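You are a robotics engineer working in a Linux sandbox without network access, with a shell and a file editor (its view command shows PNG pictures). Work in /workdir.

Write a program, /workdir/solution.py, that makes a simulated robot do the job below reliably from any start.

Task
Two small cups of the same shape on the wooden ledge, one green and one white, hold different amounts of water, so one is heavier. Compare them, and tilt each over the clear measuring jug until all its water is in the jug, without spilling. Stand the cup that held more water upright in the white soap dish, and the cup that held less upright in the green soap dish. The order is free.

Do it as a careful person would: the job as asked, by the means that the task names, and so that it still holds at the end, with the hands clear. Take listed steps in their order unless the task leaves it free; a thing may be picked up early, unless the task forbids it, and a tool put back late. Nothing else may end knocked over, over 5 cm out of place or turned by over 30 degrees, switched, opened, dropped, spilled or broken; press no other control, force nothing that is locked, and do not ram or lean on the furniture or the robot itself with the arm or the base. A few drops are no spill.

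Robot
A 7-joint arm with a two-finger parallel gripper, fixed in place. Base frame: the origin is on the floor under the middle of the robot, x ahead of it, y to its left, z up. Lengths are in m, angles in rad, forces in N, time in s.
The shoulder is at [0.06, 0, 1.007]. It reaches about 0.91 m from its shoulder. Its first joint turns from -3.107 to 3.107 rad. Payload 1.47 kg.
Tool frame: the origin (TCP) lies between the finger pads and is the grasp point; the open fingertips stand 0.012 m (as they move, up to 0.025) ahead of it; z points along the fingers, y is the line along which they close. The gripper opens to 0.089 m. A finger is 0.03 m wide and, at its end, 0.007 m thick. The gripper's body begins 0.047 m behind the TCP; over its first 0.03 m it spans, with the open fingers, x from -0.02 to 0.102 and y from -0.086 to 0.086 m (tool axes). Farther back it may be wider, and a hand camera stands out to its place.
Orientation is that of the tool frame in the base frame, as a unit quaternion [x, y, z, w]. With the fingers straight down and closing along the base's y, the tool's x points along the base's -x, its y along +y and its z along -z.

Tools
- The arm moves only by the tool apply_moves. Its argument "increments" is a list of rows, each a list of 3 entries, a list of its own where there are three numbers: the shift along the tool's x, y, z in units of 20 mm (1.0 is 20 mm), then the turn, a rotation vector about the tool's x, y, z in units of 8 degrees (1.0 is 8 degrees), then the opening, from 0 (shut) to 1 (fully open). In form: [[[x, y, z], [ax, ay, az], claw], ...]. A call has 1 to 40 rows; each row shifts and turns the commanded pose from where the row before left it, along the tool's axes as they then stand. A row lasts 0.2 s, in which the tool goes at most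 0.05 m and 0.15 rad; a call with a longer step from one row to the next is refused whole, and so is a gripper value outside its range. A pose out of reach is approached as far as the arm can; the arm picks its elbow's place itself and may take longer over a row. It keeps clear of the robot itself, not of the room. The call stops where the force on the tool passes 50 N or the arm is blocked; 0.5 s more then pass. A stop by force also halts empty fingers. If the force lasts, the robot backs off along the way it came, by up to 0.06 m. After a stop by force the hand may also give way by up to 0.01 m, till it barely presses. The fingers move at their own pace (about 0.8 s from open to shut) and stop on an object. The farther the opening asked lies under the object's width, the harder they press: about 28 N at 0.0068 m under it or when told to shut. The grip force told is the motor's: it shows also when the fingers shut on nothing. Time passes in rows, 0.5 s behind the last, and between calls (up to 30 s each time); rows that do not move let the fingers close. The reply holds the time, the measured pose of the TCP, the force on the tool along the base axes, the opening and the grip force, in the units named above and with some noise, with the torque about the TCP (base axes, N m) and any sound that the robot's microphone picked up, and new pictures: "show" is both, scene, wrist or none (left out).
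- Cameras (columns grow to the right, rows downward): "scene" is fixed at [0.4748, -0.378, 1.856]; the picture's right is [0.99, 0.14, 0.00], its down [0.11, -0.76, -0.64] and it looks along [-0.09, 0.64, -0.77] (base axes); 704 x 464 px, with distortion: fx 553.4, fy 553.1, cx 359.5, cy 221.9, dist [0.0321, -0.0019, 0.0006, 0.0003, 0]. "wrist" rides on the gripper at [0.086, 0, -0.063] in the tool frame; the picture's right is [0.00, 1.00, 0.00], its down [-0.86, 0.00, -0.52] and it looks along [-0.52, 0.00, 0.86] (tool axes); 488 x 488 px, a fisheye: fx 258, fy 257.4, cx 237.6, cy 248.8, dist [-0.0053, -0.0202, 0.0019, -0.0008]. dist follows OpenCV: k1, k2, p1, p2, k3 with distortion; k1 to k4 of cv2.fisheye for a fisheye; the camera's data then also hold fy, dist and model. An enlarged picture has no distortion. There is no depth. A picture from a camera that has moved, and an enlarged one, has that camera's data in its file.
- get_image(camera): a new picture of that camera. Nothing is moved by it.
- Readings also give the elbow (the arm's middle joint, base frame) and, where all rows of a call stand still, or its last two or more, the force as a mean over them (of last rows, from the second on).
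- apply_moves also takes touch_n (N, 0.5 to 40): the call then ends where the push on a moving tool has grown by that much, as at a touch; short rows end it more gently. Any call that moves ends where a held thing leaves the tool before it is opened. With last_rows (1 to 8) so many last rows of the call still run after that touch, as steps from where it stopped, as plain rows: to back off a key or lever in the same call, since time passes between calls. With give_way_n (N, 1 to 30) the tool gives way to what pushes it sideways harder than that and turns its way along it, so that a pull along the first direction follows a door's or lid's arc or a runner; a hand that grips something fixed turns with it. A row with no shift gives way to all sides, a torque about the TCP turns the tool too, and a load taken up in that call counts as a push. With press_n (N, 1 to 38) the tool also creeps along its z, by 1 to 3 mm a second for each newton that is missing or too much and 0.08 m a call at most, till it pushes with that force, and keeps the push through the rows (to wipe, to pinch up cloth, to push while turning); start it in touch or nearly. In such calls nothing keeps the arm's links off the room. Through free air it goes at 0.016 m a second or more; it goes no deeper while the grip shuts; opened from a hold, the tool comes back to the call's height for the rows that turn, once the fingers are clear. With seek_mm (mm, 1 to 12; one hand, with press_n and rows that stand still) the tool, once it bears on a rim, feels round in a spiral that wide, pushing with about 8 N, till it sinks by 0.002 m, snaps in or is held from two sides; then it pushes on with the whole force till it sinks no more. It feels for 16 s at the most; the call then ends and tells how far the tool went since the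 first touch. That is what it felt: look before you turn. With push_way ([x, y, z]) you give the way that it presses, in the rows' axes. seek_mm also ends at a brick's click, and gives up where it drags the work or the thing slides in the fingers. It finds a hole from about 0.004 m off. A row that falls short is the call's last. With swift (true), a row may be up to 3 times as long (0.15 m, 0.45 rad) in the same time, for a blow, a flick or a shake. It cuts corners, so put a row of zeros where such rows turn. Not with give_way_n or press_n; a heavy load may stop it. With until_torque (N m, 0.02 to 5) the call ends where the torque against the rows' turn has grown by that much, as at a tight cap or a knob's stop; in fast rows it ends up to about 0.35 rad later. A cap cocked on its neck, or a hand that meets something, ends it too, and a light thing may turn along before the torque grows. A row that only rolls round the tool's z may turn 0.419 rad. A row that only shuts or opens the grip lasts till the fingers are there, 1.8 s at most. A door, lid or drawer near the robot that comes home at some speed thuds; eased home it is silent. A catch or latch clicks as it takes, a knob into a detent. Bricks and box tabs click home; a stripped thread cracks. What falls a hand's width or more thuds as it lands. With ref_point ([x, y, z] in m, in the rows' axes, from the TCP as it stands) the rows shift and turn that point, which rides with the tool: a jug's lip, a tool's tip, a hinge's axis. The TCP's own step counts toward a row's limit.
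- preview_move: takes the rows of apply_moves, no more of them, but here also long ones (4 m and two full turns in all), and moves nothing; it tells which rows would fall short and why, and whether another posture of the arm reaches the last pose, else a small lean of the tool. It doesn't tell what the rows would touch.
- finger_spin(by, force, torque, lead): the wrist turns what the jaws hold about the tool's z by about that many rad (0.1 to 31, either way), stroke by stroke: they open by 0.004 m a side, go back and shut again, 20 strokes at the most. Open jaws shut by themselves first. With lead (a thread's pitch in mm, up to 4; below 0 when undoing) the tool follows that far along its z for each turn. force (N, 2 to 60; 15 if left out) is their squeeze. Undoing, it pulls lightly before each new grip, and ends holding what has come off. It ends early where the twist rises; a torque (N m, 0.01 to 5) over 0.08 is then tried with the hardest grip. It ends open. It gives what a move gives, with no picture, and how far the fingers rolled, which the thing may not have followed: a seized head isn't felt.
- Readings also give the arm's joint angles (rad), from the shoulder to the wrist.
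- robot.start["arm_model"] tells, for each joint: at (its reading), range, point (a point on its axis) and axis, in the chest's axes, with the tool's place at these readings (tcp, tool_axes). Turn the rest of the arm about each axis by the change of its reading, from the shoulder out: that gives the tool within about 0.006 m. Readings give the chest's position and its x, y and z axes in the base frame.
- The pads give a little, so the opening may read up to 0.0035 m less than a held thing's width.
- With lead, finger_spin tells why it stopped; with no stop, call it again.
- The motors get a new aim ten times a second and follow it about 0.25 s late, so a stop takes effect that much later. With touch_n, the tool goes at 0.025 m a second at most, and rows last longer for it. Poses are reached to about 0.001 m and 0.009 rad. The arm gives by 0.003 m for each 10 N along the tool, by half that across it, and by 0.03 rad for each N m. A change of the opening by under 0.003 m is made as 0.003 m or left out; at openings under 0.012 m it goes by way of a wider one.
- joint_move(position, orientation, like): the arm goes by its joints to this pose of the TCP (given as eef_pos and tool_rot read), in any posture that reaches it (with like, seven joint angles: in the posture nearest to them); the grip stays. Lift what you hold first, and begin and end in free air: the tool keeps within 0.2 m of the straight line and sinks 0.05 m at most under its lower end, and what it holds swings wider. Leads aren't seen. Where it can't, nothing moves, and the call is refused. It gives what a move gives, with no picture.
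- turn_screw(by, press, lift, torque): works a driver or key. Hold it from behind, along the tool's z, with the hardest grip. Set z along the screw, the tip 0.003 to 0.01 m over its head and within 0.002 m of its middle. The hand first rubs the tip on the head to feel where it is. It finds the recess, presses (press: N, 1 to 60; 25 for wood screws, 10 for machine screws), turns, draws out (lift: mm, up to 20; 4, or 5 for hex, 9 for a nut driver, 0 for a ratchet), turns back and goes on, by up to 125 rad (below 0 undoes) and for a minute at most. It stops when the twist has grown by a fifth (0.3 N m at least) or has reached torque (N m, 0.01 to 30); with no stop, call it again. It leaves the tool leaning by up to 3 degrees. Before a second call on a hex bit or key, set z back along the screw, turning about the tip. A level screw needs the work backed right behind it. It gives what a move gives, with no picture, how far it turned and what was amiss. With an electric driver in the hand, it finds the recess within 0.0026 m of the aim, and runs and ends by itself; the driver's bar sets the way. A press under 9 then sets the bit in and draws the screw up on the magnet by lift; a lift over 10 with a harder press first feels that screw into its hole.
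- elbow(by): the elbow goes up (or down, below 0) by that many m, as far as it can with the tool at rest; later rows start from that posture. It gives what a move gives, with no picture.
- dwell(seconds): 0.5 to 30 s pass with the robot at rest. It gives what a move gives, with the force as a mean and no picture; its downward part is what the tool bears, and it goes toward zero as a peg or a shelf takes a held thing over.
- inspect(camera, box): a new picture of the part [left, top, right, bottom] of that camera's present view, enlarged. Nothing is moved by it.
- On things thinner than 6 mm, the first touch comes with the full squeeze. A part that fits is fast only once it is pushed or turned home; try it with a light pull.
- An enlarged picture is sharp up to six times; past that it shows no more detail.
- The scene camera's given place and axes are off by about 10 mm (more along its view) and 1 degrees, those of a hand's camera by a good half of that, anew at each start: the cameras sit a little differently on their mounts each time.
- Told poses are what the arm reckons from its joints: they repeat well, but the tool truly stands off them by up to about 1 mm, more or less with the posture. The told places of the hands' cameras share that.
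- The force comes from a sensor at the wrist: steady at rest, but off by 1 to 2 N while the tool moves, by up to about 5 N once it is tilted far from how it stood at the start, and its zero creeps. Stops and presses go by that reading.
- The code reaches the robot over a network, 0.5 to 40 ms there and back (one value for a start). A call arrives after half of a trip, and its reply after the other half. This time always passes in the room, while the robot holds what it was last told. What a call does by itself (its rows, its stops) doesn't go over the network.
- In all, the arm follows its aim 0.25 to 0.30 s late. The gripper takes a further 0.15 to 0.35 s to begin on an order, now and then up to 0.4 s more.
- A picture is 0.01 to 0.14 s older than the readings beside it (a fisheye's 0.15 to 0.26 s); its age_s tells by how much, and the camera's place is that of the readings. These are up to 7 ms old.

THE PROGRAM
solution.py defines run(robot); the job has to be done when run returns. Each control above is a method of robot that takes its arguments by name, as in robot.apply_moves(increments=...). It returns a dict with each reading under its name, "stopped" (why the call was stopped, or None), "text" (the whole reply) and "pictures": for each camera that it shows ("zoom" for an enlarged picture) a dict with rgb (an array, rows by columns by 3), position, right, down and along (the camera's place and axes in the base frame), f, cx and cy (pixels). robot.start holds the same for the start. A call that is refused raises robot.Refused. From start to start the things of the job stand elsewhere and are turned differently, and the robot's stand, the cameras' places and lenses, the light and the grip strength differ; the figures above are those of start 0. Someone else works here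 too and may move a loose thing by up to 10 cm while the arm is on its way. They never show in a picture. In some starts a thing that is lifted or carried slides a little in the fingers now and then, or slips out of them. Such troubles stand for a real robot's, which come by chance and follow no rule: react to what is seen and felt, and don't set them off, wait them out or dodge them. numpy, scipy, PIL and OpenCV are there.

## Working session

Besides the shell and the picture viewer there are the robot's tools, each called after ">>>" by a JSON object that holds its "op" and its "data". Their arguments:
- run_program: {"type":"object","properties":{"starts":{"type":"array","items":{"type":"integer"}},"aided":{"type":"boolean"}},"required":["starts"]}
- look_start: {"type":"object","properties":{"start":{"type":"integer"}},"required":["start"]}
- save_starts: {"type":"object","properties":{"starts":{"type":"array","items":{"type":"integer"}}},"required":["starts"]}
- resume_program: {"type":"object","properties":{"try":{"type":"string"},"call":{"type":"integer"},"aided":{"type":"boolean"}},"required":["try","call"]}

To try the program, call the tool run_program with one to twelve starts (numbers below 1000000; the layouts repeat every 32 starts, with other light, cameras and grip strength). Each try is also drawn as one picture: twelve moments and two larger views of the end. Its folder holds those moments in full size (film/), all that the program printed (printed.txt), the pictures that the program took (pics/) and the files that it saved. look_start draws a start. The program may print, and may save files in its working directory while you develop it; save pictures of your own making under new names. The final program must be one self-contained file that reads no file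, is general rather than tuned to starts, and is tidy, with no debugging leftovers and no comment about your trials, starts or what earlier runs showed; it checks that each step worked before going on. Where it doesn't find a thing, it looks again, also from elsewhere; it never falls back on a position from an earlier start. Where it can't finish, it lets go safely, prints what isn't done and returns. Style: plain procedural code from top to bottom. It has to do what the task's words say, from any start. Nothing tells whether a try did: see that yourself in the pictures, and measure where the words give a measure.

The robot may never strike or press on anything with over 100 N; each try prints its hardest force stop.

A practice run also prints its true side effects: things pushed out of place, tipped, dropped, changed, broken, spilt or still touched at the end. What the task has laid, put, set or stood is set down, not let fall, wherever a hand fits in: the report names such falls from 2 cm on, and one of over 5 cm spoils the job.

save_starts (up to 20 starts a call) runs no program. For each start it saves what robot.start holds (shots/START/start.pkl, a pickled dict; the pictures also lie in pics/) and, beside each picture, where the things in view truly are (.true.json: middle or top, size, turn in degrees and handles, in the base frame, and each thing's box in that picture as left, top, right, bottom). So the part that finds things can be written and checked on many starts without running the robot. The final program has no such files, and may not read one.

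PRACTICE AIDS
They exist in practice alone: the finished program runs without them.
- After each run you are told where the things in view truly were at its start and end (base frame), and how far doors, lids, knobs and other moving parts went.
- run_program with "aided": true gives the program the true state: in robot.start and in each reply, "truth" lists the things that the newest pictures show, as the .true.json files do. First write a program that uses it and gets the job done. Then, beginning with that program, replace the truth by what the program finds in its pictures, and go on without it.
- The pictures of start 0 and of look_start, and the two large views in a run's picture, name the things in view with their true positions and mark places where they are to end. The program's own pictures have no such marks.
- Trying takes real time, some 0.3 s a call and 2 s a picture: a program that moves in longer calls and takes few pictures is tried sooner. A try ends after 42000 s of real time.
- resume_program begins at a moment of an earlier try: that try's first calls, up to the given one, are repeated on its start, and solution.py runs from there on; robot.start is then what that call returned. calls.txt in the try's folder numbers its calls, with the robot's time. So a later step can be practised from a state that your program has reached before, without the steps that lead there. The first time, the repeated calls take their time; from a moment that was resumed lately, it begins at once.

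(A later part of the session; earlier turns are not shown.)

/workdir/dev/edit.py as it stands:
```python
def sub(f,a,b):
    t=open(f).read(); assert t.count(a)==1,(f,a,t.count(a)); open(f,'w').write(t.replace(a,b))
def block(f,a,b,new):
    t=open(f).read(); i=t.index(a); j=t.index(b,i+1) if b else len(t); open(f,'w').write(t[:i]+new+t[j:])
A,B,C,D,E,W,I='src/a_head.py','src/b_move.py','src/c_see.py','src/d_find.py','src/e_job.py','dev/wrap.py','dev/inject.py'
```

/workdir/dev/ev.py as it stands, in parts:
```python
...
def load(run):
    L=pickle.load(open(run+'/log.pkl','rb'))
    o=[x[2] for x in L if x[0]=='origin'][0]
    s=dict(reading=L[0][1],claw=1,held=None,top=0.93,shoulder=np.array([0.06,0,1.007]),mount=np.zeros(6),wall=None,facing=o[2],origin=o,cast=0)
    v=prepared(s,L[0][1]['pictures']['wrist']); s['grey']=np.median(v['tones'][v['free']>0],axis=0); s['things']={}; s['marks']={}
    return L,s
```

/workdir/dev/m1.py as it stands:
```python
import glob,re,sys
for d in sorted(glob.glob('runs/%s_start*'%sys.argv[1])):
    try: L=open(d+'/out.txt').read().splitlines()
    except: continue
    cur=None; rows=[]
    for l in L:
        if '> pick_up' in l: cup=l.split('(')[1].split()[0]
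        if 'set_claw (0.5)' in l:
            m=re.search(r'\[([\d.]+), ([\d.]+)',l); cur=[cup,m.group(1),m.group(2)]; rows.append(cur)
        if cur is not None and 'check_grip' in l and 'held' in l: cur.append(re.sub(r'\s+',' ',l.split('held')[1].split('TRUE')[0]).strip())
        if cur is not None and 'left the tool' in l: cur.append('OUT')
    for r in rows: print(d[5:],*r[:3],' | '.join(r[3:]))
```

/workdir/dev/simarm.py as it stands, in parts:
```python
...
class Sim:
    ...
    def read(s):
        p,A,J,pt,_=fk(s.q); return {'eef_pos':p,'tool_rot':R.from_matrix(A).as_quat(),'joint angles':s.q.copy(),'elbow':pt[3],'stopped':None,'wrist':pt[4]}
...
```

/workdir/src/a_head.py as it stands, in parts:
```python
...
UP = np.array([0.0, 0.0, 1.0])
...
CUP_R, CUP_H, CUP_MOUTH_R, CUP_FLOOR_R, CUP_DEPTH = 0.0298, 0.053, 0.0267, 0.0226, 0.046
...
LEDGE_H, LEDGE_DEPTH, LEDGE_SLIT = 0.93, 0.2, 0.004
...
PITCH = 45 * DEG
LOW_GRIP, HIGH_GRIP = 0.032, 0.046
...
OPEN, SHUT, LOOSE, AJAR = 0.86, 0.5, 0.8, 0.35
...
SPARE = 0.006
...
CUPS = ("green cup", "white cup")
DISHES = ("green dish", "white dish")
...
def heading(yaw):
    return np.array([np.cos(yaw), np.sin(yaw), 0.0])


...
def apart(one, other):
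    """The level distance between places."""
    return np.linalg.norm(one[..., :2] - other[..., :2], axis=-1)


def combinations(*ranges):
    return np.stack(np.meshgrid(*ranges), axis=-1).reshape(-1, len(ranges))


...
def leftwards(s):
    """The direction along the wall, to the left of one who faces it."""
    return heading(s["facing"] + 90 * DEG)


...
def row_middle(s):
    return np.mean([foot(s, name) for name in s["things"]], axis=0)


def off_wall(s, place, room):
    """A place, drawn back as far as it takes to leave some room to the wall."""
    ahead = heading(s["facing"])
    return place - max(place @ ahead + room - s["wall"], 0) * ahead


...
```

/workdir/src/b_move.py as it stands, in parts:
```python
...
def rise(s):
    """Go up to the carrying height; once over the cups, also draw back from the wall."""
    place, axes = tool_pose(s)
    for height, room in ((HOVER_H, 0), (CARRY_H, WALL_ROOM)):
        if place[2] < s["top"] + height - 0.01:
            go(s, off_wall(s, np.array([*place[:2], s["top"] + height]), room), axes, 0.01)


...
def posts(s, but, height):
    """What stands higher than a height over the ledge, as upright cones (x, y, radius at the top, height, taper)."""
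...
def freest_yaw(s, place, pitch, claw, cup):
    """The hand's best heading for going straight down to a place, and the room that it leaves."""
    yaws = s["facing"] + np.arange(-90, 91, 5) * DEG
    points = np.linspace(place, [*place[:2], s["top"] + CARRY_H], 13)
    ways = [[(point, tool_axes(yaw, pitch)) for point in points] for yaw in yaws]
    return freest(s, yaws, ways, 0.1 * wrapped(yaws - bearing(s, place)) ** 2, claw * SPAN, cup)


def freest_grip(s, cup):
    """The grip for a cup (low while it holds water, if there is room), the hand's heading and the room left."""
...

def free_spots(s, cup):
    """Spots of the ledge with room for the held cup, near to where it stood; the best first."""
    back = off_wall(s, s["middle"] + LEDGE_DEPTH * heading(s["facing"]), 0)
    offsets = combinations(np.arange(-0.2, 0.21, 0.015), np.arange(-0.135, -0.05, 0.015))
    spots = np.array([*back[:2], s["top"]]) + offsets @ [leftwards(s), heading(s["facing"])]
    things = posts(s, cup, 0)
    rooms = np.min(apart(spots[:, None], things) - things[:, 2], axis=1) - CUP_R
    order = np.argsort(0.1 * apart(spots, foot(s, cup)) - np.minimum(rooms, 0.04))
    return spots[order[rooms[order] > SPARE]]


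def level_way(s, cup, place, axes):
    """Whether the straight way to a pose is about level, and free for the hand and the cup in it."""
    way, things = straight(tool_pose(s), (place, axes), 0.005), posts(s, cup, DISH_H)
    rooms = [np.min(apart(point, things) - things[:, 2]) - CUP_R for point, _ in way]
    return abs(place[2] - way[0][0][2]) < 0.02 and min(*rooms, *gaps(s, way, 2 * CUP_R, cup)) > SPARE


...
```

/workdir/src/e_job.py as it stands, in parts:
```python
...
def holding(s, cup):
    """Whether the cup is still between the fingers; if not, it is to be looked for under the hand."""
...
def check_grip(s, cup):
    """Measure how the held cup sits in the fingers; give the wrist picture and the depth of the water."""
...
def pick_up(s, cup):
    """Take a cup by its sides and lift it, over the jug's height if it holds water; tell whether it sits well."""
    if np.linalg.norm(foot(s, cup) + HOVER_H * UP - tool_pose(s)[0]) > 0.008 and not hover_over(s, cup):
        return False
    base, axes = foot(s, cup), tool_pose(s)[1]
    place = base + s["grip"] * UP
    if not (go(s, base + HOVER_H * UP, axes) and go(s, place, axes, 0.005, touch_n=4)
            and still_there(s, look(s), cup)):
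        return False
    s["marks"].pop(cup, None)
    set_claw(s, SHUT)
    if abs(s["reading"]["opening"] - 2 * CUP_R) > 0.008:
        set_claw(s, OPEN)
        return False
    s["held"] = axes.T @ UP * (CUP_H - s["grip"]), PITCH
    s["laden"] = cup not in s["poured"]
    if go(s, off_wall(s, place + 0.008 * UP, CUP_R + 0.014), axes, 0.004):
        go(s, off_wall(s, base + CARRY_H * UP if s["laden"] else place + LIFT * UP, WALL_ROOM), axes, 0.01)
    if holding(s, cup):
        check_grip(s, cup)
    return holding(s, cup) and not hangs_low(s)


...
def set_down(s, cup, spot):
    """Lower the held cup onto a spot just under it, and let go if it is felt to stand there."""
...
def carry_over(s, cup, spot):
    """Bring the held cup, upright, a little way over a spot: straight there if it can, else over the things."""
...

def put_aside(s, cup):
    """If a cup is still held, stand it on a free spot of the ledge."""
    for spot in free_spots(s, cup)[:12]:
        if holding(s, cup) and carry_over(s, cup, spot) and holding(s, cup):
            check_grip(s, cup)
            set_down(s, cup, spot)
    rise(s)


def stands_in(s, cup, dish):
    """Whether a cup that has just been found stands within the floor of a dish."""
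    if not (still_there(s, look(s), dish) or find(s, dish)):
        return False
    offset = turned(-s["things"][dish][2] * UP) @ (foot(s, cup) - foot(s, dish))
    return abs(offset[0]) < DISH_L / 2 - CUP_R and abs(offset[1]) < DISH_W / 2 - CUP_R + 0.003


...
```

View /workdir/runs/038_start199/film.png

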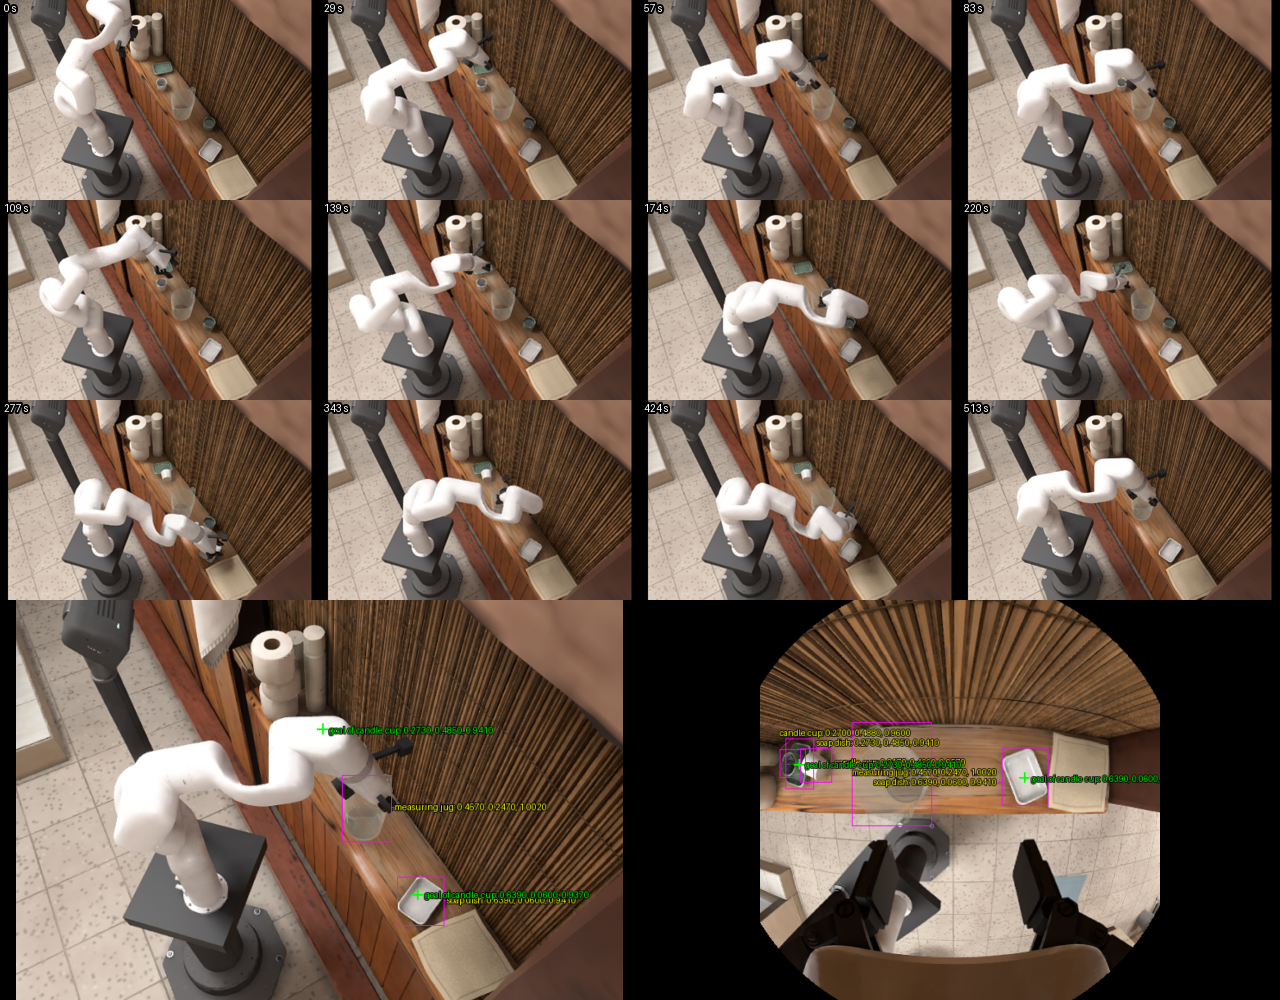

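```bash
cd /workdir && ls -la runs/*/log.pkl 2>/dev/null | wc -l; ls runs/038_start199; ls dev | tr '\n' ' '; sed -n 138,200p runs/038_start199/out.txt | cut -c1-170
```

```text
49
calls.txt
film.png
out.txt
printed.txt
solution.py
c1.py e1.py e2.py e3.py e4.py e5.py e6.py edit.py ev.py g1.py g2.py inject.py j1.py j2.py j3.py j4.py j5.py j6.py j7.py j8.py j9.py k1.py k10.py k11.py k12.py k13.py k14.py k15.py k2.py k3.py k4.py k5.py k6.png k6.py k7.py k8.py k9.py lay.py layouts.pkl lib0.py m1.py m10.py m11.png m11.py m12.py m13.py m14.png m14.py m2.png m3.py m4.py m5.py m6.py m7.png m7.py m8.py m9.py mc.py mont.py mounts.pkl mounts2.pkl obs.pkl res.py res2.py res3.py simarm.py sum.py swap.py t1.py t2.py t3.py t4.py t5.py t6.py t7.py t8.py t9.py trans.pkl u1.py v1.py v2.py v3.py v4.py v5.py v6.py v7.py wrap.py        < fit_cup ({},[0.53  0.172 1.145],True,0.0255) ([0.531 0.171 1.145],,0.7486) 
       < water_depth ({},[0.531 0.171 1.145],) 0.025 
     < check_grip (green cup) ({},0.025) held [ 14.3   0.9 -14.2] 45.8
     < still_there ({},clear jug) False ([0.523 0.184 1.257],0.231,0.57608694)
     < find (clear jug) True (clear jug)[0.452 0.233 1.176]
     < freest_pour (green cup) ([2.363 0.    0.   ],0.009236) way 90 room 0.0092
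       < fit_cup ({},[0.461 0.223 1.146],True,0.0255) ([0.461 0.223 1.146],,0.7415) 
       < water_depth ({},[0.461 0.223 1.146],) 0.026 
     < check_grip (green cup) ({},0.026) held [ 14.6   1.  -14. ] 44.7
     < still_there ({},clear jug) True ([0.452 0.233 1.176],0.7439,0.5526282)
       < fit_cup ({},[0.462 0.224 1.146],True,0) ([0.462 0.223 1.146],,0.7218) 
       < water_depth ({},[0.462 0.223 1.146],) 0 
     < check_grip (green cup) ({},0) held [ 14.2   0.5 -13.9] 44.8
   < pour  True 
   < freest_yaw ([0.593 0.186 0.961],0.782,0.8,green cup) (1.316,0.02052) yaw 30 room 0.0205
   < level_way (green cup,[0.593 0.186 1.004],) False 
     < fit_cup ({},[0.593 0.186 1.024],True,0) ([0.594 0.187 1.031],,0.7708) 
     < water_depth ({},[0.594 0.187 1.031],) -0.0005 
   < check_grip (green cup) ({},-0.0005) held [ 19.6   1.2 -17.9] 40.8
   > set_down (green cup,[0.593 0.186 0.929]) t 370.6
     SHORT 377.0 [ 0.3  0.  12.8] stopped in row 13: the force on the tool changed by as much as was asked; the commanded po 0.054 [0.0, 0.6, 0.2] 
     < set_claw (0.8) None [0.0708, 0.0, [-0.2, 0.5, -0.1]]
   < set_down  True 
   < find (green cup) True (green cup)[0.591 0.186 0.   ]
   > stands_in (green cup,green dish) t 388.4
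     < still_there ({},green dish) False ([0.272 0.484 0.52 ],0.5945,1.0)
     < find (green dish) True (green dish)[0.273 0.484 0.517]
   < stands_in  False 
   > pick_up (green cup) t 395.8
     > hover_over (green cup) t 395.8
       < freest_yaw ([0.273 0.484 0.975],0.7854,0.86,green cup) (1.229,0.03035) yaw 25 room 0.0304
       < freest_yaw ([0.638 0.06  0.975],0.7854,0.86,green cup) (-0.4294,0.009092) yaw -70 room 0.0091
       < freest_yaw ([0.591 0.186 0.975],0.7854,0.86,green cup) (1.316,0.01839) yaw 30 room 0.0184
       < freest_yaw ([0.591 0.186 0.975],0.7854,0.86,green cup) (1.316,0.01839) yaw 30 room 0.0184
       < jug_gone ({}) False 
       < jug_gone ({}) False 
       < still_there ({},green cup) True ([0.592 0.186 0.   ],0.8432,1.0)
       < fit_cup ({},[0.591 0.186 0.982]) ([0.593 0.185 0.982],,0.7372) 
       < water_depth ({},[0.593 0.185 0.982],) -0.0005 
     < hover_over  True mount [ 0.7  0.4 -2.4 -5.5 -0.8  3.9] top 0.9289 wall 0.609 facing 45.4
     < still_there ({},green cup) True ([0.592 0.185 0.   ],0.8215,0.9583333)
     < set_claw (0.5) None [0.0548, 26.1, [0.0, 0.6, 0.7]]
       < fit_cup ({},[0.593 0.184 1.023],True,-0.0005) ([0.594 0.184 1.022],,0.6478) 
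       < water_depth ({},[0.594 0.184 1.022],) -0.0005 
     < check_grip (green cup) ({},-0.0005) held [ 4.5  0.9 -4.5] 45.5
   < pick_up  True 
   INJECT green dish [ 0.027 -0.047  0.   ]
   > put_in (green cup,green dish) t 420.7
     < freest_yaw ([0.3   0.437 0.979],0.7938,0.8,green cup) (1.054,0.06013) yaw 15 room 0.0601
     < level_way (green cup,[0.299 0.438 1.022],) False 
     SHORT 440.1 [0.6 0.2 8.5] stopped in row 28: the force on the tool changed by as much as was asked; the commanded po 0.0548 [-0.1, 0.5, 0.4] 
       RAISE_ELBOW [1.018, -0.283, -0.6, 1.571, 0.63, 1.707, -1.374] -> [1.016, -0.283, -0.6, 1.573, 0.628, 1.705, -1.374] None 
     < find (green dish) True (green dish)[0.271 0.487 0.527]
       RAISE_ELBOW [0.641, 0.264, -1.072, 1.14, 1.007, 2.265, -1.89] -> [0.15, 0.161, -0.386, 1.164, 0.841, 2.154, -1.81] None 
     < find (clear jug) True (clear jug)[0.452 0.233 1.176]
     < freest_yaw ([0.271 0.487 0.979],0.7938,0.8,green cup) (1.316,0.03039) yaw 30 room 0.0304
     < level_way (green cup,[0.27  0.487 1.022],) False 
     RAISE_ELBOW [0.26, -0.459, 0.73, 2.138, 0.784, 0.696, -0.705] -> [0.429, -0.407, 0.604, 2.152, 0.668, 0.644, -0.63] None 
       < fit_cup ({},[0.271 0.488 1.027],True,-0.0005) ([0.272 0.487 1.027],,0.6464) 
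       < water_depth ({},[0.272 0.487 1.027],) -0.0005 
     < check_grip (green cup) ({},-0.0005) held [ 4.1  1.6 -4.5] 45.6
     < still_there ({},green dish) True ([0.272 0.483 0.468],0.816,0.15481228)
     > set_down (green cup,[0.271 0.487 0.933]) t 475.2
```

```bash
cd /workdir && cp -r src src_v38 && cat > /tmp/e.py <<'EOF'
exec(open('dev/edit.py').read())
sub(B,'''def free_spots(s, cup):
    """Spots of the ledge with room for the held cup, near to where it stood; the best first."""''','''def free_spots(s, cup, near):
    """Spots of the ledge with room for the held cup, near a point; the best first."""''')
sub(B,'0.1 * apart(spots, foot(s, cup))','0.1 * apart(spots, near)')
sub(E,'''def put_aside(s, cup):
    """If a cup is still held, stand it on a free spot of the ledge."""
    for spot in free_spots(s, cup)[:12]:''','''def put_aside(s, cup, dish):
    """If a cup is still held, stand it on a free spot of the ledge: near its dish, once it is empty."""
    for spot in free_spots(s, cup, foot(s, dish if cup in s["poured"] else cup))[:12]:''')
sub(E,'        put_aside(s, cup)\n','        put_aside(s, cup, dish)\n')
EOF
python3 /tmp/e.py; cat > /tmp/t.py <<'EOF'
import glob,pickle
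for f in sorted(glob.glob('src/*.py')): exec(open(f).read())
np.set_printoptions(precision=3,suppress=True)
L=pickle.load(open('dev/layouts.pkl','rb')); print(L[0].keys(),len(L))
for i,l in enumerate(L):
    out=[]
    for mode in ('old','new','swap'):
        s=dict(l,top=0.93,things={k:v.copy() for k,v in l['things'].items()},shoulder=np.array([.06,0,1.007]),tall=[],held=None,poured=set(CUPS))
        s['middle']=row_middle(s)
        for cup,dish in zip(CUPS[::-1],DISHES[::-1] if mode=='swap' else DISHES):
            for spot in free_spots(s,cup,foot(s,cup if mode=='old' else dish))[:12]:
                r=freest_yaw(s,spot+LOW_GRIP*UP,PITCH,LOOSE,cup)[1]
                if r>0: break
            s['things'][cup][:2]=spot[:2]
            r2=freest_grip(s,cup)[2]
            out.append('%3.0f/%3.0f/%3.0f'%(apart(spot,foot(s,dish))*1000,r*1000,r2*1000))
            s['things'][cup][:2]=s['things'][dish][:2]
        out.append('|')
    print(i,*out)
EOF
python3 /tmp/t.py
```

```text
dict_keys(['k', 'wall', 'facing', 'things']) 20
0 129/ 18/ 28 137/ 34/ 34 | 130/ 20/ 28 120/ 29/ 34 | 405/ 26/ 26 130/ 20/ 28 |
1 134/ 21/ 28 114/ 21/ 35 | 119/ 22/ 30 112/ 19/ 26 | 122/  1/ 13 119/ 22/ 30 |
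2 179/ 27/ 25 107/ 15/ 15 | 126/ 29/ 41 125/ 17/ 17 | 349/ 16/ 15 126/ 29/ 41 |
3 154/ 20/ 18 129/ 22/ 18 | 131/ 24/ 27 118/ 19/ 25 | 105/ 13/ 30 131/ 24/ 27 |
4 123/ 20/ 18 125/ 17/ 25 | 123/ 20/ 18 108/ 18/ 26 | 381/ 13/ 11 123/ 20/ 18 |
5 129/ 23/ 36 132/ 25/ 29 | 112/ 24/ 40 117/ 21/ 34 | 118/ 14/ 41 112/ 24/ 40 |
6 131/ 25/ 25 109/ 18/ 24 | 114/ 22/ 28 109/ 18/ 24 | 106/  1/ 13 114/ 22/ 28 |
7 122/ 33/ 50 134/ 22/ 20 | 110/ 28/ 48 121/ 21/ 20 | 107/ 14/ 30 110/ 28/ 48 |
8 150/ 25/ 24 116/ 25/ 35 | 130/ 20/ 31 116/ 25/ 35 | 401/ 20/ 18 130/ 20/ 31 |
9 127/ 24/ 29 109/ 20/ 19 | 118/ 19/ 25 109/ 20/ 19 | 348/  3/  2 118/ 19/ 25 |
10 139/ 17/ 20 127/ 29/ 30 | 133/ 27/ 27 111/ 21/ 34 | 123/  1/ 14 133/ 27/ 27 |
11 118/ 26/ 40 119/ 13/ 13 | 114/ 23/ 45 115/ 18/ 29 | 372/ 18/ 17 114/ 23/ 45 |
12 133/ 28/ 31 117/ 19/ 28 | 110/ 21/ 45 113/ 19/ 24 | 383/ 19/ 17 110/ 21/ 45 |
13 110/ 18/ 31 112/ 20/ 26 | 110/ 18/ 31 112/ 20/ 26 | 424/ 18/ 31 110/ 18/ 31 |
14 138/ 23/ 21 125/ 15/ 27 | 109/ 18/ 28 119/ 21/ 21 | 119/  4/ 16 109/ 18/ 28 |
15 148/ 23/ 22 127/ 24/ 27 | 130/ 25/ 23 113/ 36/ 40 | 121/ 30/ 36 130/ 25/ 23 |
16 153/ 25/ 25 127/ 24/ 37 | 113/ 19/ 38 121/ 26/ 25 | 151/  2/  2 113/ 19/ 38 |
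17 122/ 24/ 24 134/ 24/ 36 | 115/ 23/ 23 115/ 24/ 43 | 160/ 18/ 17 115/ 23/ 23 |
18 122/ 21/ 41 117/ 24/ 38 | 110/ 20/ 38 115/ 24/ 31 | 125/  0/ 13 110/ 20/ 38 |
19 151/ 20/ 23 117/ 17/ 24 | 115/ 23/ 38 122/ 19/ 19 | 122/ 16/ 17 115/ 23/ 38 |
```

```bash
cd /workdir && cat > /tmp/e.py <<'EOF'
exec(open('dev/edit.py').read())
block(B,'def free_spots(','def level_way(','''def free_spots(s, cup, near):
    """Spots of the ledge with room for the held cup and the hand, near a point; the best first."""
    back = off_wall(s, s["middle"] + LEDGE_DEPTH * heading(s["facing"]), 0)
    offsets = combinations(np.arange(-0.2, 0.21, 0.015), np.arange(-0.135, -0.05, 0.015))
    spots = np.array([*back[:2], s["top"]]) + offsets @ [leftwards(s), heading(s["facing"])]
    things = posts(s, cup, 0)
    rooms = np.min(apart(spots[:, None], things) - things[:, 2], axis=1) - CUP_R
    spots, rooms = spots[rooms > SPARE], rooms[rooms > SPARE]
    hand = [freest_yaw(s, spot + s["grip"] * UP, PITCH, LOOSE, cup)[1] for spot in spots]
    return spots[np.argsort(0.1 * apart(spots, near) - np.minimum(rooms, 0.04) - 4 * np.minimum(hand, 0.015))]


''')
block(E,'def put_aside(','def stands_in(','''def put_aside(s, cup, dish):
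    """Stand the held cup on a free spot of the ledge: near its dish, once it is empty."""
    for spot in free_spots(s, cup, foot(s, dish if cup in s["poured"] else cup))[:12]:
        if holding(s, cup) and carry_over(s, cup, spot) and holding(s, cup):
            check_grip(s, cup)
            set_down(s, cup, spot)
    rise(s)


''')
sub(E,'''        put_aside(s, cup, dish)
''','''        if holding(s, cup):
            put_aside(s, cup, dish)
''')
EOF
python3 /tmp/e.py; sed -i "s/held=None,poured/held=None,grip=LOW_GRIP,poured/; s/('old','new','swap')/('new','swap')/" /tmp/t.py; time python3 /tmp/t.py
```

```text
dict_keys(['k', 'wall', 'facing', 'things']) 20
0 130/ 20/ 28 120/ 29/ 34 | 405/ 26/ 26 130/ 20/ 28 |
1 119/ 22/ 30 112/ 19/ 26 | 413/ 35/ 35 119/ 22/ 30 |
2 126/ 29/ 41 125/ 17/ 17 | 349/ 16/ 15 126/ 29/ 41 |
3 131/ 24/ 27 118/ 19/ 25 | 120/ 22/ 20 131/ 24/ 27 |
4 123/ 20/ 18 108/ 18/ 26 | 396/ 15/ 15 123/ 20/ 18 |
5 112/ 24/ 40 117/ 21/ 34 | 161/ 18/ 18 112/ 24/ 40 |
6 114/ 22/ 28 109/ 18/ 24 | 393/ 29/ 32 114/ 22/ 28 |
7 110/ 28/ 48 121/ 21/ 20 | 107/ 14/ 30 110/ 28/ 48 |
8 130/ 20/ 31 116/ 25/ 35 | 401/ 20/ 18 130/ 20/ 31 |
9 118/ 19/ 25 109/ 20/ 19 | 377/ 20/ 20 118/ 19/ 25 |
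10 133/ 27/ 27 111/ 21/ 34 | 397/ 23/ 21 133/ 27/ 27 |
11 114/ 23/ 45 115/ 18/ 29 | 372/ 18/ 17 114/ 23/ 45 |
12 110/ 21/ 45 113/ 19/ 24 | 383/ 19/ 17 110/ 21/ 45 |
13 110/ 18/ 31 112/ 20/ 26 | 424/ 18/ 31 110/ 18/ 31 |
14 109/ 18/ 28 119/ 21/ 21 | 431/ 20/ 18 109/ 18/ 28 |
15 130/ 25/ 23 113/ 36/ 40 | 121/ 30/ 36 130/ 25/ 23 |
16 113/ 19/ 38 121/ 26/ 25 | 391/ 16/ 15 113/ 19/ 38 |
17 115/ 23/ 23 115/ 24/ 43 | 160/ 18/ 17 115/ 23/ 23 |
18 110/ 20/ 38 115/ 24/ 31 | 385/ 30/ 30 110/ 20/ 38 |
19 115/ 23/ 38 122/ 19/ 19 | 122/ 16/ 17 115/ 23/ 38 |
real	5m38.101s
user	5m16.347s
sys	0m21.837s
```

```bash
cd /workdir; diff -r src_v38 src; cat src/*.py dev/wrap.py > solution.py && python3 -c "import ast;ast.parse(open('solution.py').read())"; grep -c UNWIND runs/038_*/out.txt; grep -h UNWIND runs/038_*/out.txt | cut -c1-170 | head; ls runs | tail -3
```

```text
diff -r src_v38/b_move.py src/b_move.py
177,178c177,178
< def free_spots(s, cup):
<     """Spots of the ledge with room for the held cup, near to where it stood; the best first."""
---
> def free_spots(s, cup, near):
>     """Spots of the ledge with room for the held cup and the hand, near a point; the best first."""
184,185c184,186
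<     order = np.argsort(0.1 * apart(spots, foot(s, cup)) - np.minimum(rooms, 0.04))
<     return spots[order[rooms[order] > SPARE]]
---
>     spots, rooms = spots[rooms > SPARE], rooms[rooms > SPARE]
>     hand = [freest_yaw(s, spot + s["grip"] * UP, PITCH, LOOSE, cup)[1] for spot in spots]
>     return spots[np.argsort(0.1 * apart(spots, near) - np.minimum(rooms, 0.04) - 4 * np.minimum(hand, 0.015))]
diff -r src_v38/e_job.py src/e_job.py
220,222c220,222
< def put_aside(s, cup):
<     """If a cup is still held, stand it on a free spot of the ledge."""
<     for spot in free_spots(s, cup)[:12]:
---
> def put_aside(s, cup, dish):
>     """Stand the held cup on a free spot of the ledge: near its dish, once it is empty."""
>     for spot in free_spots(s, cup, foot(s, dish if cup in s["poured"] else cup))[:12]:
247c247,248
<         put_aside(s, cup)
---
>         if holding(s, cup):
>             put_aside(s, cup, dish)
runs/038_start194/out.txt:0
runs/038_start196/out.txt:0
runs/038_start199/out.txt:0
runs/038_start202/out.txt:0
runs/038_start206/out.txt:0
runs/038_start207/out.txt:0
runs/038_start209/out.txt:0
runs/038_start211/out.txt:0
038_start207
038_start209
038_start211
```

>>> {"op": "run_program", "data": {"starts": [224,225,226,227,228,229,231,233,235,239]}}

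```text
start 224: the program ran to its end; ended at 369 s after 170 calls; force stops 0; side effects: none; picture: runs/039_start224/film.png
truly, at the start (base frame, m): candle cup middle [0.53, 0.132, 0.956], turned 104.0 degrees; measuring jug middle [0.45, 0.268, 1.002], turned -147.0 degrees; soap dish middle [0.643, 0.064, 0.941], turned 45.0 degrees; candle cup middle [0.368, 0.384, 0.956], turned 162.0 degrees; soap dish middle [0.275, 0.472, 0.941], turned 161.0 degrees; toilet roll middle [0.127, 0.52, 1.172], turned -25.0 degrees; toilet roll middle [0.13, 0.547, 1.075], turned 25.0 degrees; air freshener can middle [0.219, 0.593, 1.075], turned 105.0 degrees; toilet roll middle [0.117, 0.552, 0.978], turned -15.0 degrees
truly, at the end (base frame, m): candle cup middle [0.644, 0.064, 0.96], turned 69.0 degrees; measuring jug middle [0.45, 0.268, 1.002], turned -147.0 degrees; soap dish middle [0.643, 0.064, 0.941], turned 45.0 degrees; candle cup middle [0.275, 0.47, 0.96], turned -144.0 degrees; soap dish middle [0.275, 0.472, 0.941], turned 161.0 degrees; toilet roll middle [0.127, 0.52, 1.172], turned -25.0 degrees; toilet roll middle [0.13, 0.547, 1.075], turned 25.0 degrees; air freshener can middle [0.219, 0.593, 1.075], turned 105.0 degrees; toilet roll middle [0.117, 0.552, 0.978], turned -15.0 degrees; tall pillar candle middle [0.137, 0.667, 1.025], turned 45.0 degrees
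green cup: 24 mm of water, white cup: 16 mm of water
The green cup is emptied into the jug and stands in the white dish.
The white cup is emptied into the jug and stands in the green dish.

start 225: the program ran to its end; ended at 361 s after 173 calls; force stops 0; side effects: none; picture: runs/039_start225/film.png
truly, at the start (base frame, m): candle cup middle [0.537, 0.098, 0.956], turned -146.0 degrees; measuring jug middle [0.481, 0.276, 1.002], turned 137.0 degrees; soap dish middle [0.643, 0.064, 0.941], turned 45.0 degrees; candle cup middle [0.354, 0.374, 0.956], turned -73.0 degrees; soap dish middle [0.267, 0.481, 0.941], turned 61.0 degrees; toilet roll middle [0.127, 0.52, 1.172], turned -25.0 degrees; toilet roll middle [0.13, 0.547, 1.075], turned 25.0 degrees
truly, at the end (base frame, m): candle cup middle [0.643, 0.062, 0.96], turned -155.0 degrees; measuring jug middle [0.481, 0.276, 1.002], turned 137.0 degrees; soap dish middle [0.643, 0.064, 0.941], turned 45.0 degrees; candle cup middle [0.269, 0.48, 0.96], turned 11.0 degrees; soap dish middle [0.267, 0.481, 0.941], turned 61.0 degrees; toilet roll middle [0.127, 0.52, 1.172], turned -25.0 degrees; air freshener can middle [0.219, 0.593, 1.075], turned 105.0 degrees; toilet roll middle [0.13, 0.547, 1.075], turned 25.0 degrees; toilet roll middle [0.117, 0.552, 0.978], turned -15.0 degrees; tall pillar candle middle [0.137, 0.667, 1.025], turned 45.0 degrees
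green cup: 24 mm of water, white cup: 16 mm of water
The green cup is emptied into the jug and stands in the white dish.
The white cup is emptied into the jug and stands in the green dish.

start 226: the program ran to its end; ended at 429 s after 204 calls; force stops 0; side effects: none; picture: runs/039_start226/film.png
truly, at the start (base frame, m): candle cup middle [0.506, 0.079, 0.956], turned 31.0 degrees; measuring jug middle [0.422, 0.195, 1.002], turned 31.0 degrees; soap dish middle [0.595, 0.041, 0.941], turned 45.0 degrees; candle cup middle [0.301, 0.259, 0.956], turned -134.0 degrees; soap dish middle [0.252, 0.458, 0.941], turned -73.0 degrees
truly, at the end (base frame, m): candle cup middle [0.596, 0.041, 0.96], turned -85.0 degrees; measuring jug middle [0.45, 0.182, 1.002], turned 31.0 degrees; soap dish middle [0.595, 0.041, 0.941], turned 45.0 degrees; candle cup middle [0.251, 0.456, 0.96], turned -95.0 degrees; soap dish middle [0.252, 0.458, 0.941], turned -73.0 degrees; toilet roll middle [0.079, 0.497, 1.172], turned -25.0 degrees; air freshener can middle [0.171, 0.571, 1.075], turned 105.0 degrees; toilet roll middle [0.081, 0.524, 1.075], turned 25.0 degrees; toilet roll middle [0.069, 0.53, 0.978], turned -15.0 degrees; tall pillar candle middle [0.089, 0.644, 1.025], turned 45.0 degrees
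green cup: 30 mm of water, white cup: 14 mm of water
The green cup is emptied into the jug and stands in the white dish.
The white cup is emptied into the jug and stands in the green dish.

start 227: the program ran to its end; ended at 417 s after 203 calls; force stops 0; side effects: none; picture: runs/039_start227/film.png
truly, at the start (base frame, m): candle cup middle [0.588, 0.201, 0.956], turned -157.0 degrees; measuring jug middle [0.456, 0.265, 1.002], turned 135.0 degrees; soap dish middle [0.643, 0.064, 0.941], turned 45.0 degrees; candle cup middle [0.365, 0.372, 0.956], turned -151.0 degrees; soap dish middle [0.21, 0.412, 0.941], turned 132.0 degrees; toilet roll middle [0.127, 0.52, 1.172], turned -25.0 degrees; toilet roll middle [0.13, 0.547, 1.075], turned 25.0 degrees; air freshener can middle [0.219, 0.593, 1.075], turned 105.0 degrees; toilet roll middle [0.117, 0.552, 0.978], turned -15.0 degrees; white hand towel middle [-0.092, 0.65, 1.317], its own corners [[-0.137, 0.597, 1.156], [-0.118, 0.605, 0.986], [-0.145, 0.728, 1.305], [-0.087, 0.65, 1.695]], 10% lying open
truly, at the end (base frame, m): candle cup middle [0.644, 0.063, 0.96], turned 88.0 degrees; measuring jug middle [0.456, 0.265, 1.002], turned 135.0 degrees; soap dish middle [0.643, 0.064, 0.941], turned 45.0 degrees; candle cup middle [0.212, 0.412, 0.96], turned -96.0 degrees; soap dish middle [0.21, 0.412, 0.941], turned 132.0 degrees; toilet roll middle [0.127, 0.52, 1.172], turned -25.0 degrees; toilet roll middle [0.13, 0.547, 1.075], turned 25.0 degrees; air freshener can middle [0.219, 0.593, 1.075], turned 105.0 degrees; toilet roll middle [0.117, 0.552, 0.978], turned -15.0 degrees
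green cup: 27 mm of water, white cup: 16 mm of water
The white cup is no longer in the fingers.
The green cup is emptied into the jug and stands in the white dish.
The white cup is emptied into the jug and stands in the green dish.

start 228: the program ran to its end; ended at 485 s after 236 calls; force stops 0; side effects: spilled 25 ml or g; something was spilt; picture: runs/039_start228/film.png
truly, at the start (base frame, m): candle cup middle [0.552, 0.127, 0.956], turned 45.0 degrees; measuring jug middle [0.465, 0.254, 1.002], turned 157.0 degrees; soap dish middle [0.643, 0.064, 0.941], turned 45.0 degrees; candle cup middle [0.351, 0.379, 0.956], turned 12.0 degrees; soap dish middle [0.269, 0.438, 0.941], turned 45.0 degrees
truly, at the end (base frame, m): candle cup middle [0.643, 0.065, 0.96], turned 72.0 degrees; measuring jug middle [0.465, 0.254, 1.002], turned 157.0 degrees; soap dish middle [0.643, 0.064, 0.941], turned 45.0 degrees; candle cup middle [0.267, 0.439, 0.96], turned -2.0 degrees; soap dish middle [0.268, 0.439, 0.941], turned 45.0 degrees; toilet roll middle [0.127, 0.52, 1.172], turned -25.0 degrees; toilet roll middle [0.13, 0.547, 1.075], turned 25.0 degrees; air freshener can middle [0.219, 0.593, 1.075], turned 105.0 degrees; toilet roll middle [0.117, 0.552, 0.978], turned -15.0 degrees; tall pillar candle middle [0.137, 0.667, 1.025], turned 45.0 degrees
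green cup: 26 mm of water, white cup: 16 mm of water
The white cup is no longer in the fingers.
The white cup holds less water than before: some seems to be spilt.
The green cup is no longer in the fingers.
The green cup holds less water than before: some seems to be spilt.
The green cup is no longer in the fingers.
The green cup is emptied into the jug and stands in the white dish.
The white cup is emptied into the jug and stands in the green dish.

start 229: the program ran to its end; ended at 414 s after 193 calls; force stops 0; side effects: none; picture: runs/039_start229/film.png
truly, at the start (base frame, m): candle cup middle [0.415, -0.379, 0.956], turned -124.0 degrees; measuring jug middle [0.486, -0.252, 1.002], turned 153.0 degrees; soap dish middle [0.29, -0.438, 0.941], turned 105.0 degrees; candle cup middle [0.654, -0.167, 0.956], turned 153.0 degrees; soap dish middle [0.647, -0.013, 0.941], turned 126.0 degrees
truly, at the end (base frame, m): candle cup middle [0.291, -0.436, 0.96], turned -171.0 degrees; measuring jug middle [0.486, -0.252, 1.002], turned 153.0 degrees; soap dish middle [0.292, -0.437, 0.941], turned 104.0 degrees; candle cup middle [0.647, -0.012, 0.96], turned -101.0 degrees; soap dish middle [0.647, -0.013, 0.941], turned 126.0 degrees; toilet roll middle [0.732, 0.086, 1.172], turned -115.0 degrees; toilet roll middle [0.759, 0.083, 1.075], turned -65.0 degrees; air freshener can middle [0.805, -0.006, 1.075], turned 15.0 degrees; toilet roll middle [0.764, 0.096, 0.978], turned -105.0 degrees; tall pillar candle middle [0.879, 0.076, 1.025], turned -45.0 degrees; white hand towel middle [0.862, 0.305, 1.317], its own corners [[0.809, 0.35, 1.156], [0.817, 0.331, 0.986], [0.94, 0.358, 1.305], [0.862, 0.3, 1.695]], 10%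 lying open
green cup: 28 mm of water, white cup: 16 mm of water
The green cup is emptied into the jug and stands in the white dish.
The white cup is emptied into the jug and stands in the green dish.

start 231: the program ran to its end; ended at 398 s after 191 calls; force stops 0; side effects: none; picture: runs/039_start231/film.png
truly, at the start (base frame, m): candle cup middle [0.605, 0.191, 0.956], turned -93.0 degrees; measuring jug middle [0.457, 0.247, 1.002], turned 67.0 degrees; soap dish middle [0.639, 0.06, 0.941], turned 68.0 degrees; candle cup middle [0.304, 0.361, 0.956], turned -6.0 degrees; soap dish middle [0.274, 0.483, 0.941], turned -150.0 degrees; toilet roll middle [0.117, 0.529, 1.172], turned -25.0 degrees; toilet roll middle [0.12, 0.556, 1.075], turned 25.0 degrees; white hand towel middle [-0.092, 0.65, 1.317], its own corners [[-0.137, 0.597, 1.156], [-0.118, 0.605, 0.986], [-0.145, 0.728, 1.305], [-0.087, 0.65, 1.695]], 10% lying open; air freshener can middle [0.209, 0.602, 1.075], turned 105.0 degrees; toilet roll middle [0.108, 0.561, 0.978], turned -15.0 degrees
truly, at the end (base frame, m): candle cup middle [0.637, 0.059, 0.96], turned -153.0 degrees; measuring jug middle [0.457, 0.247, 1.002], turned 67.0 degrees; soap dish middle [0.639, 0.06, 0.941], turned 68.0 degrees; candle cup middle [0.274, 0.481, 0.96], turned 67.0 degrees; soap dish middle [0.274, 0.483, 0.941], turned -150.0 degrees; toilet roll middle [0.117, 0.529, 1.172], turned -25.0 degrees; air freshener can middle [0.209, 0.602, 1.075], turned 105.0 degrees; toilet roll middle [0.12, 0.556, 1.075], turned 25.0 degrees; toilet roll middle [0.108, 0.561, 0.978], turned -15.0 degrees; tall pillar candle middle [0.127, 0.676, 1.025], turned 45.0 degrees
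green cup: 25 mm of water, white cup: 12 mm of water
The green cup is emptied into the jug and stands in the white dish.
The white cup is emptied into the jug and stands in the green dish.

start 233: the program ran to its end; ended at 406 s after 192 calls; force stops 0; side effects: none; picture: runs/039_start233/film.png
truly, at the start (base frame, m): candle cup middle [0.585, 0.169, 0.956], turned 148.0 degrees; measuring jug middle [0.429, 0.237, 1.002], turned 148.0 degrees; soap dish middle [0.649, 0.095, 0.941], turned -143.0 degrees; candle cup middle [0.344, 0.397, 0.956], turned -89.0 degrees; soap dish middle [0.229, 0.438, 0.941], turned 24.0 degrees; toilet roll middle [0.115, 0.532, 1.172], turned -25.0 degrees; toilet roll middle [0.117, 0.559, 1.075], turned 25.0 degrees; air freshener can middle [0.207, 0.605, 1.075], turned 105.0 degrees
truly, at the end (base frame, m): candle cup middle [0.65, 0.096, 0.96], turned 50.0 degrees; measuring jug middle [0.429, 0.237, 1.002], turned 148.0 degrees; soap dish middle [0.649, 0.095, 0.941], turned -143.0 degrees; candle cup middle [0.229, 0.44, 0.96], turned -21.0 degrees; soap dish middle [0.229, 0.438, 0.941], turned 24.0 degrees; toilet roll middle [0.115, 0.532, 1.172], turned -25.0 degrees; toilet roll middle [0.117, 0.559, 1.075], turned 25.0 degrees; air freshener can middle [0.207, 0.605, 1.075], turned 105.0 degrees; toilet roll middle [0.105, 0.564, 0.978], turned -15.0 degrees; tall pillar candle middle [0.125, 0.679, 1.025], turned 45.0 degrees
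green cup: 28 mm of water, white cup: 14 mm of water
The green cup is emptied into the jug and stands in the white dish.
The white cup is emptied into the jug and stands in the green dish.

start 235: the program ran to its end; ended at 408 s after 196 calls; force stops 0; side effects: none; picture: runs/039_start235/film.png
truly, at the start (base frame, m): candle cup middle [0.567, 0.175, 0.956], turned 161.0 degrees; measuring jug middle [0.48, 0.269, 1.002], turned 37.0 degrees; soap dish middle [0.648, 0.098, 0.941], turned 54.0 degrees; candle cup middle [0.335, 0.373, 0.956], turned -36.0 degrees; soap dish middle [0.246, 0.426, 0.941], turned -126.0 degrees; toilet roll middle [0.127, 0.52, 1.172], turned -25.0 degrees; toilet roll middle [0.13, 0.547, 1.075], turned 25.0 degrees; white hand towel middle [-0.092, 0.65, 1.317], its own corners [[-0.137, 0.597, 1.156], [-0.118, 0.605, 0.986], [-0.145, 0.728, 1.305], [-0.087, 0.65, 1.695]], 10% lying open; air freshener can middle [0.219, 0.593, 1.075], turned 105.0 degrees; toilet roll middle [0.117, 0.552, 0.978], turned -15.0 degrees
truly, at the end (base frame, m): candle cup middle [0.649, 0.098, 0.96], turned 110.0 degrees; measuring jug middle [0.48, 0.269, 1.002], turned 37.0 degrees; soap dish middle [0.648, 0.098, 0.941], turned 54.0 degrees; candle cup middle [0.246, 0.426, 0.96], turned 17.0 degrees; soap dish middle [0.246, 0.426, 0.941], turned -126.0 degrees; toilet roll middle [0.127, 0.52, 1.172], turned -25.0 degrees; toilet roll middle [0.13, 0.547, 1.075], turned 25.0 degrees; air freshener can middle [0.219, 0.593, 1.075], turned 105.0 degrees; toilet roll middle [0.117, 0.552, 0.978], turned -15.0 degrees; tall pillar candle middle [0.137, 0.667, 1.025], turned 45.0 degrees
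green cup: 29 mm of water, white cup: 16 mm of water
The green cup is emptied into the jug and stands in the white dish.
The white cup is emptied into the jug and stands in the green dish.

start 239: the program ran to its end; ended at 372 s after 171 calls; force stops 0; side effects: none; picture: runs/039_start239/film.png
truly, at the start (base frame, m): candle cup middle [0.664, 0.278, 0.956], turned -169.0 degrees; measuring jug middle [0.513, 0.348, 1.002], turned 47.0 degrees; soap dish middle [0.746, 0.17, 0.941], turned 71.0 degrees; candle cup middle [0.465, 0.496, 0.956], turned 92.0 degrees; soap dish middle [0.303, 0.515, 0.941], turned -169.0 degrees
truly, at the end (base frame, m): candle cup middle [0.746, 0.17, 0.96], turned 149.0 degrees; measuring jug middle [0.513, 0.348, 1.002], turned 47.0 degrees; soap dish middle [0.746, 0.17, 0.941], turned 71.0 degrees; candle cup middle [0.303, 0.515, 0.96], turned 106.0 degrees; soap dish middle [0.303, 0.515, 0.941], turned -169.0 degrees; toilet roll middle [0.186, 0.602, 1.172], turned -25.0 degrees; toilet roll middle [0.189, 0.629, 1.075], turned 25.0 degrees; air freshener can middle [0.278, 0.675, 1.075], turned 105.0 degrees; toilet roll middle [0.176, 0.634, 0.978], turned -15.0 degrees; tall pillar candle middle [0.196, 0.749, 1.025], turned 45.0 degrees
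green cup: 26 mm of water, white cup: 12 mm of water
The green cup is emptied into the jug and stands in the white dish.
The white cup is emptied into the jug and stands in the green dish.
```

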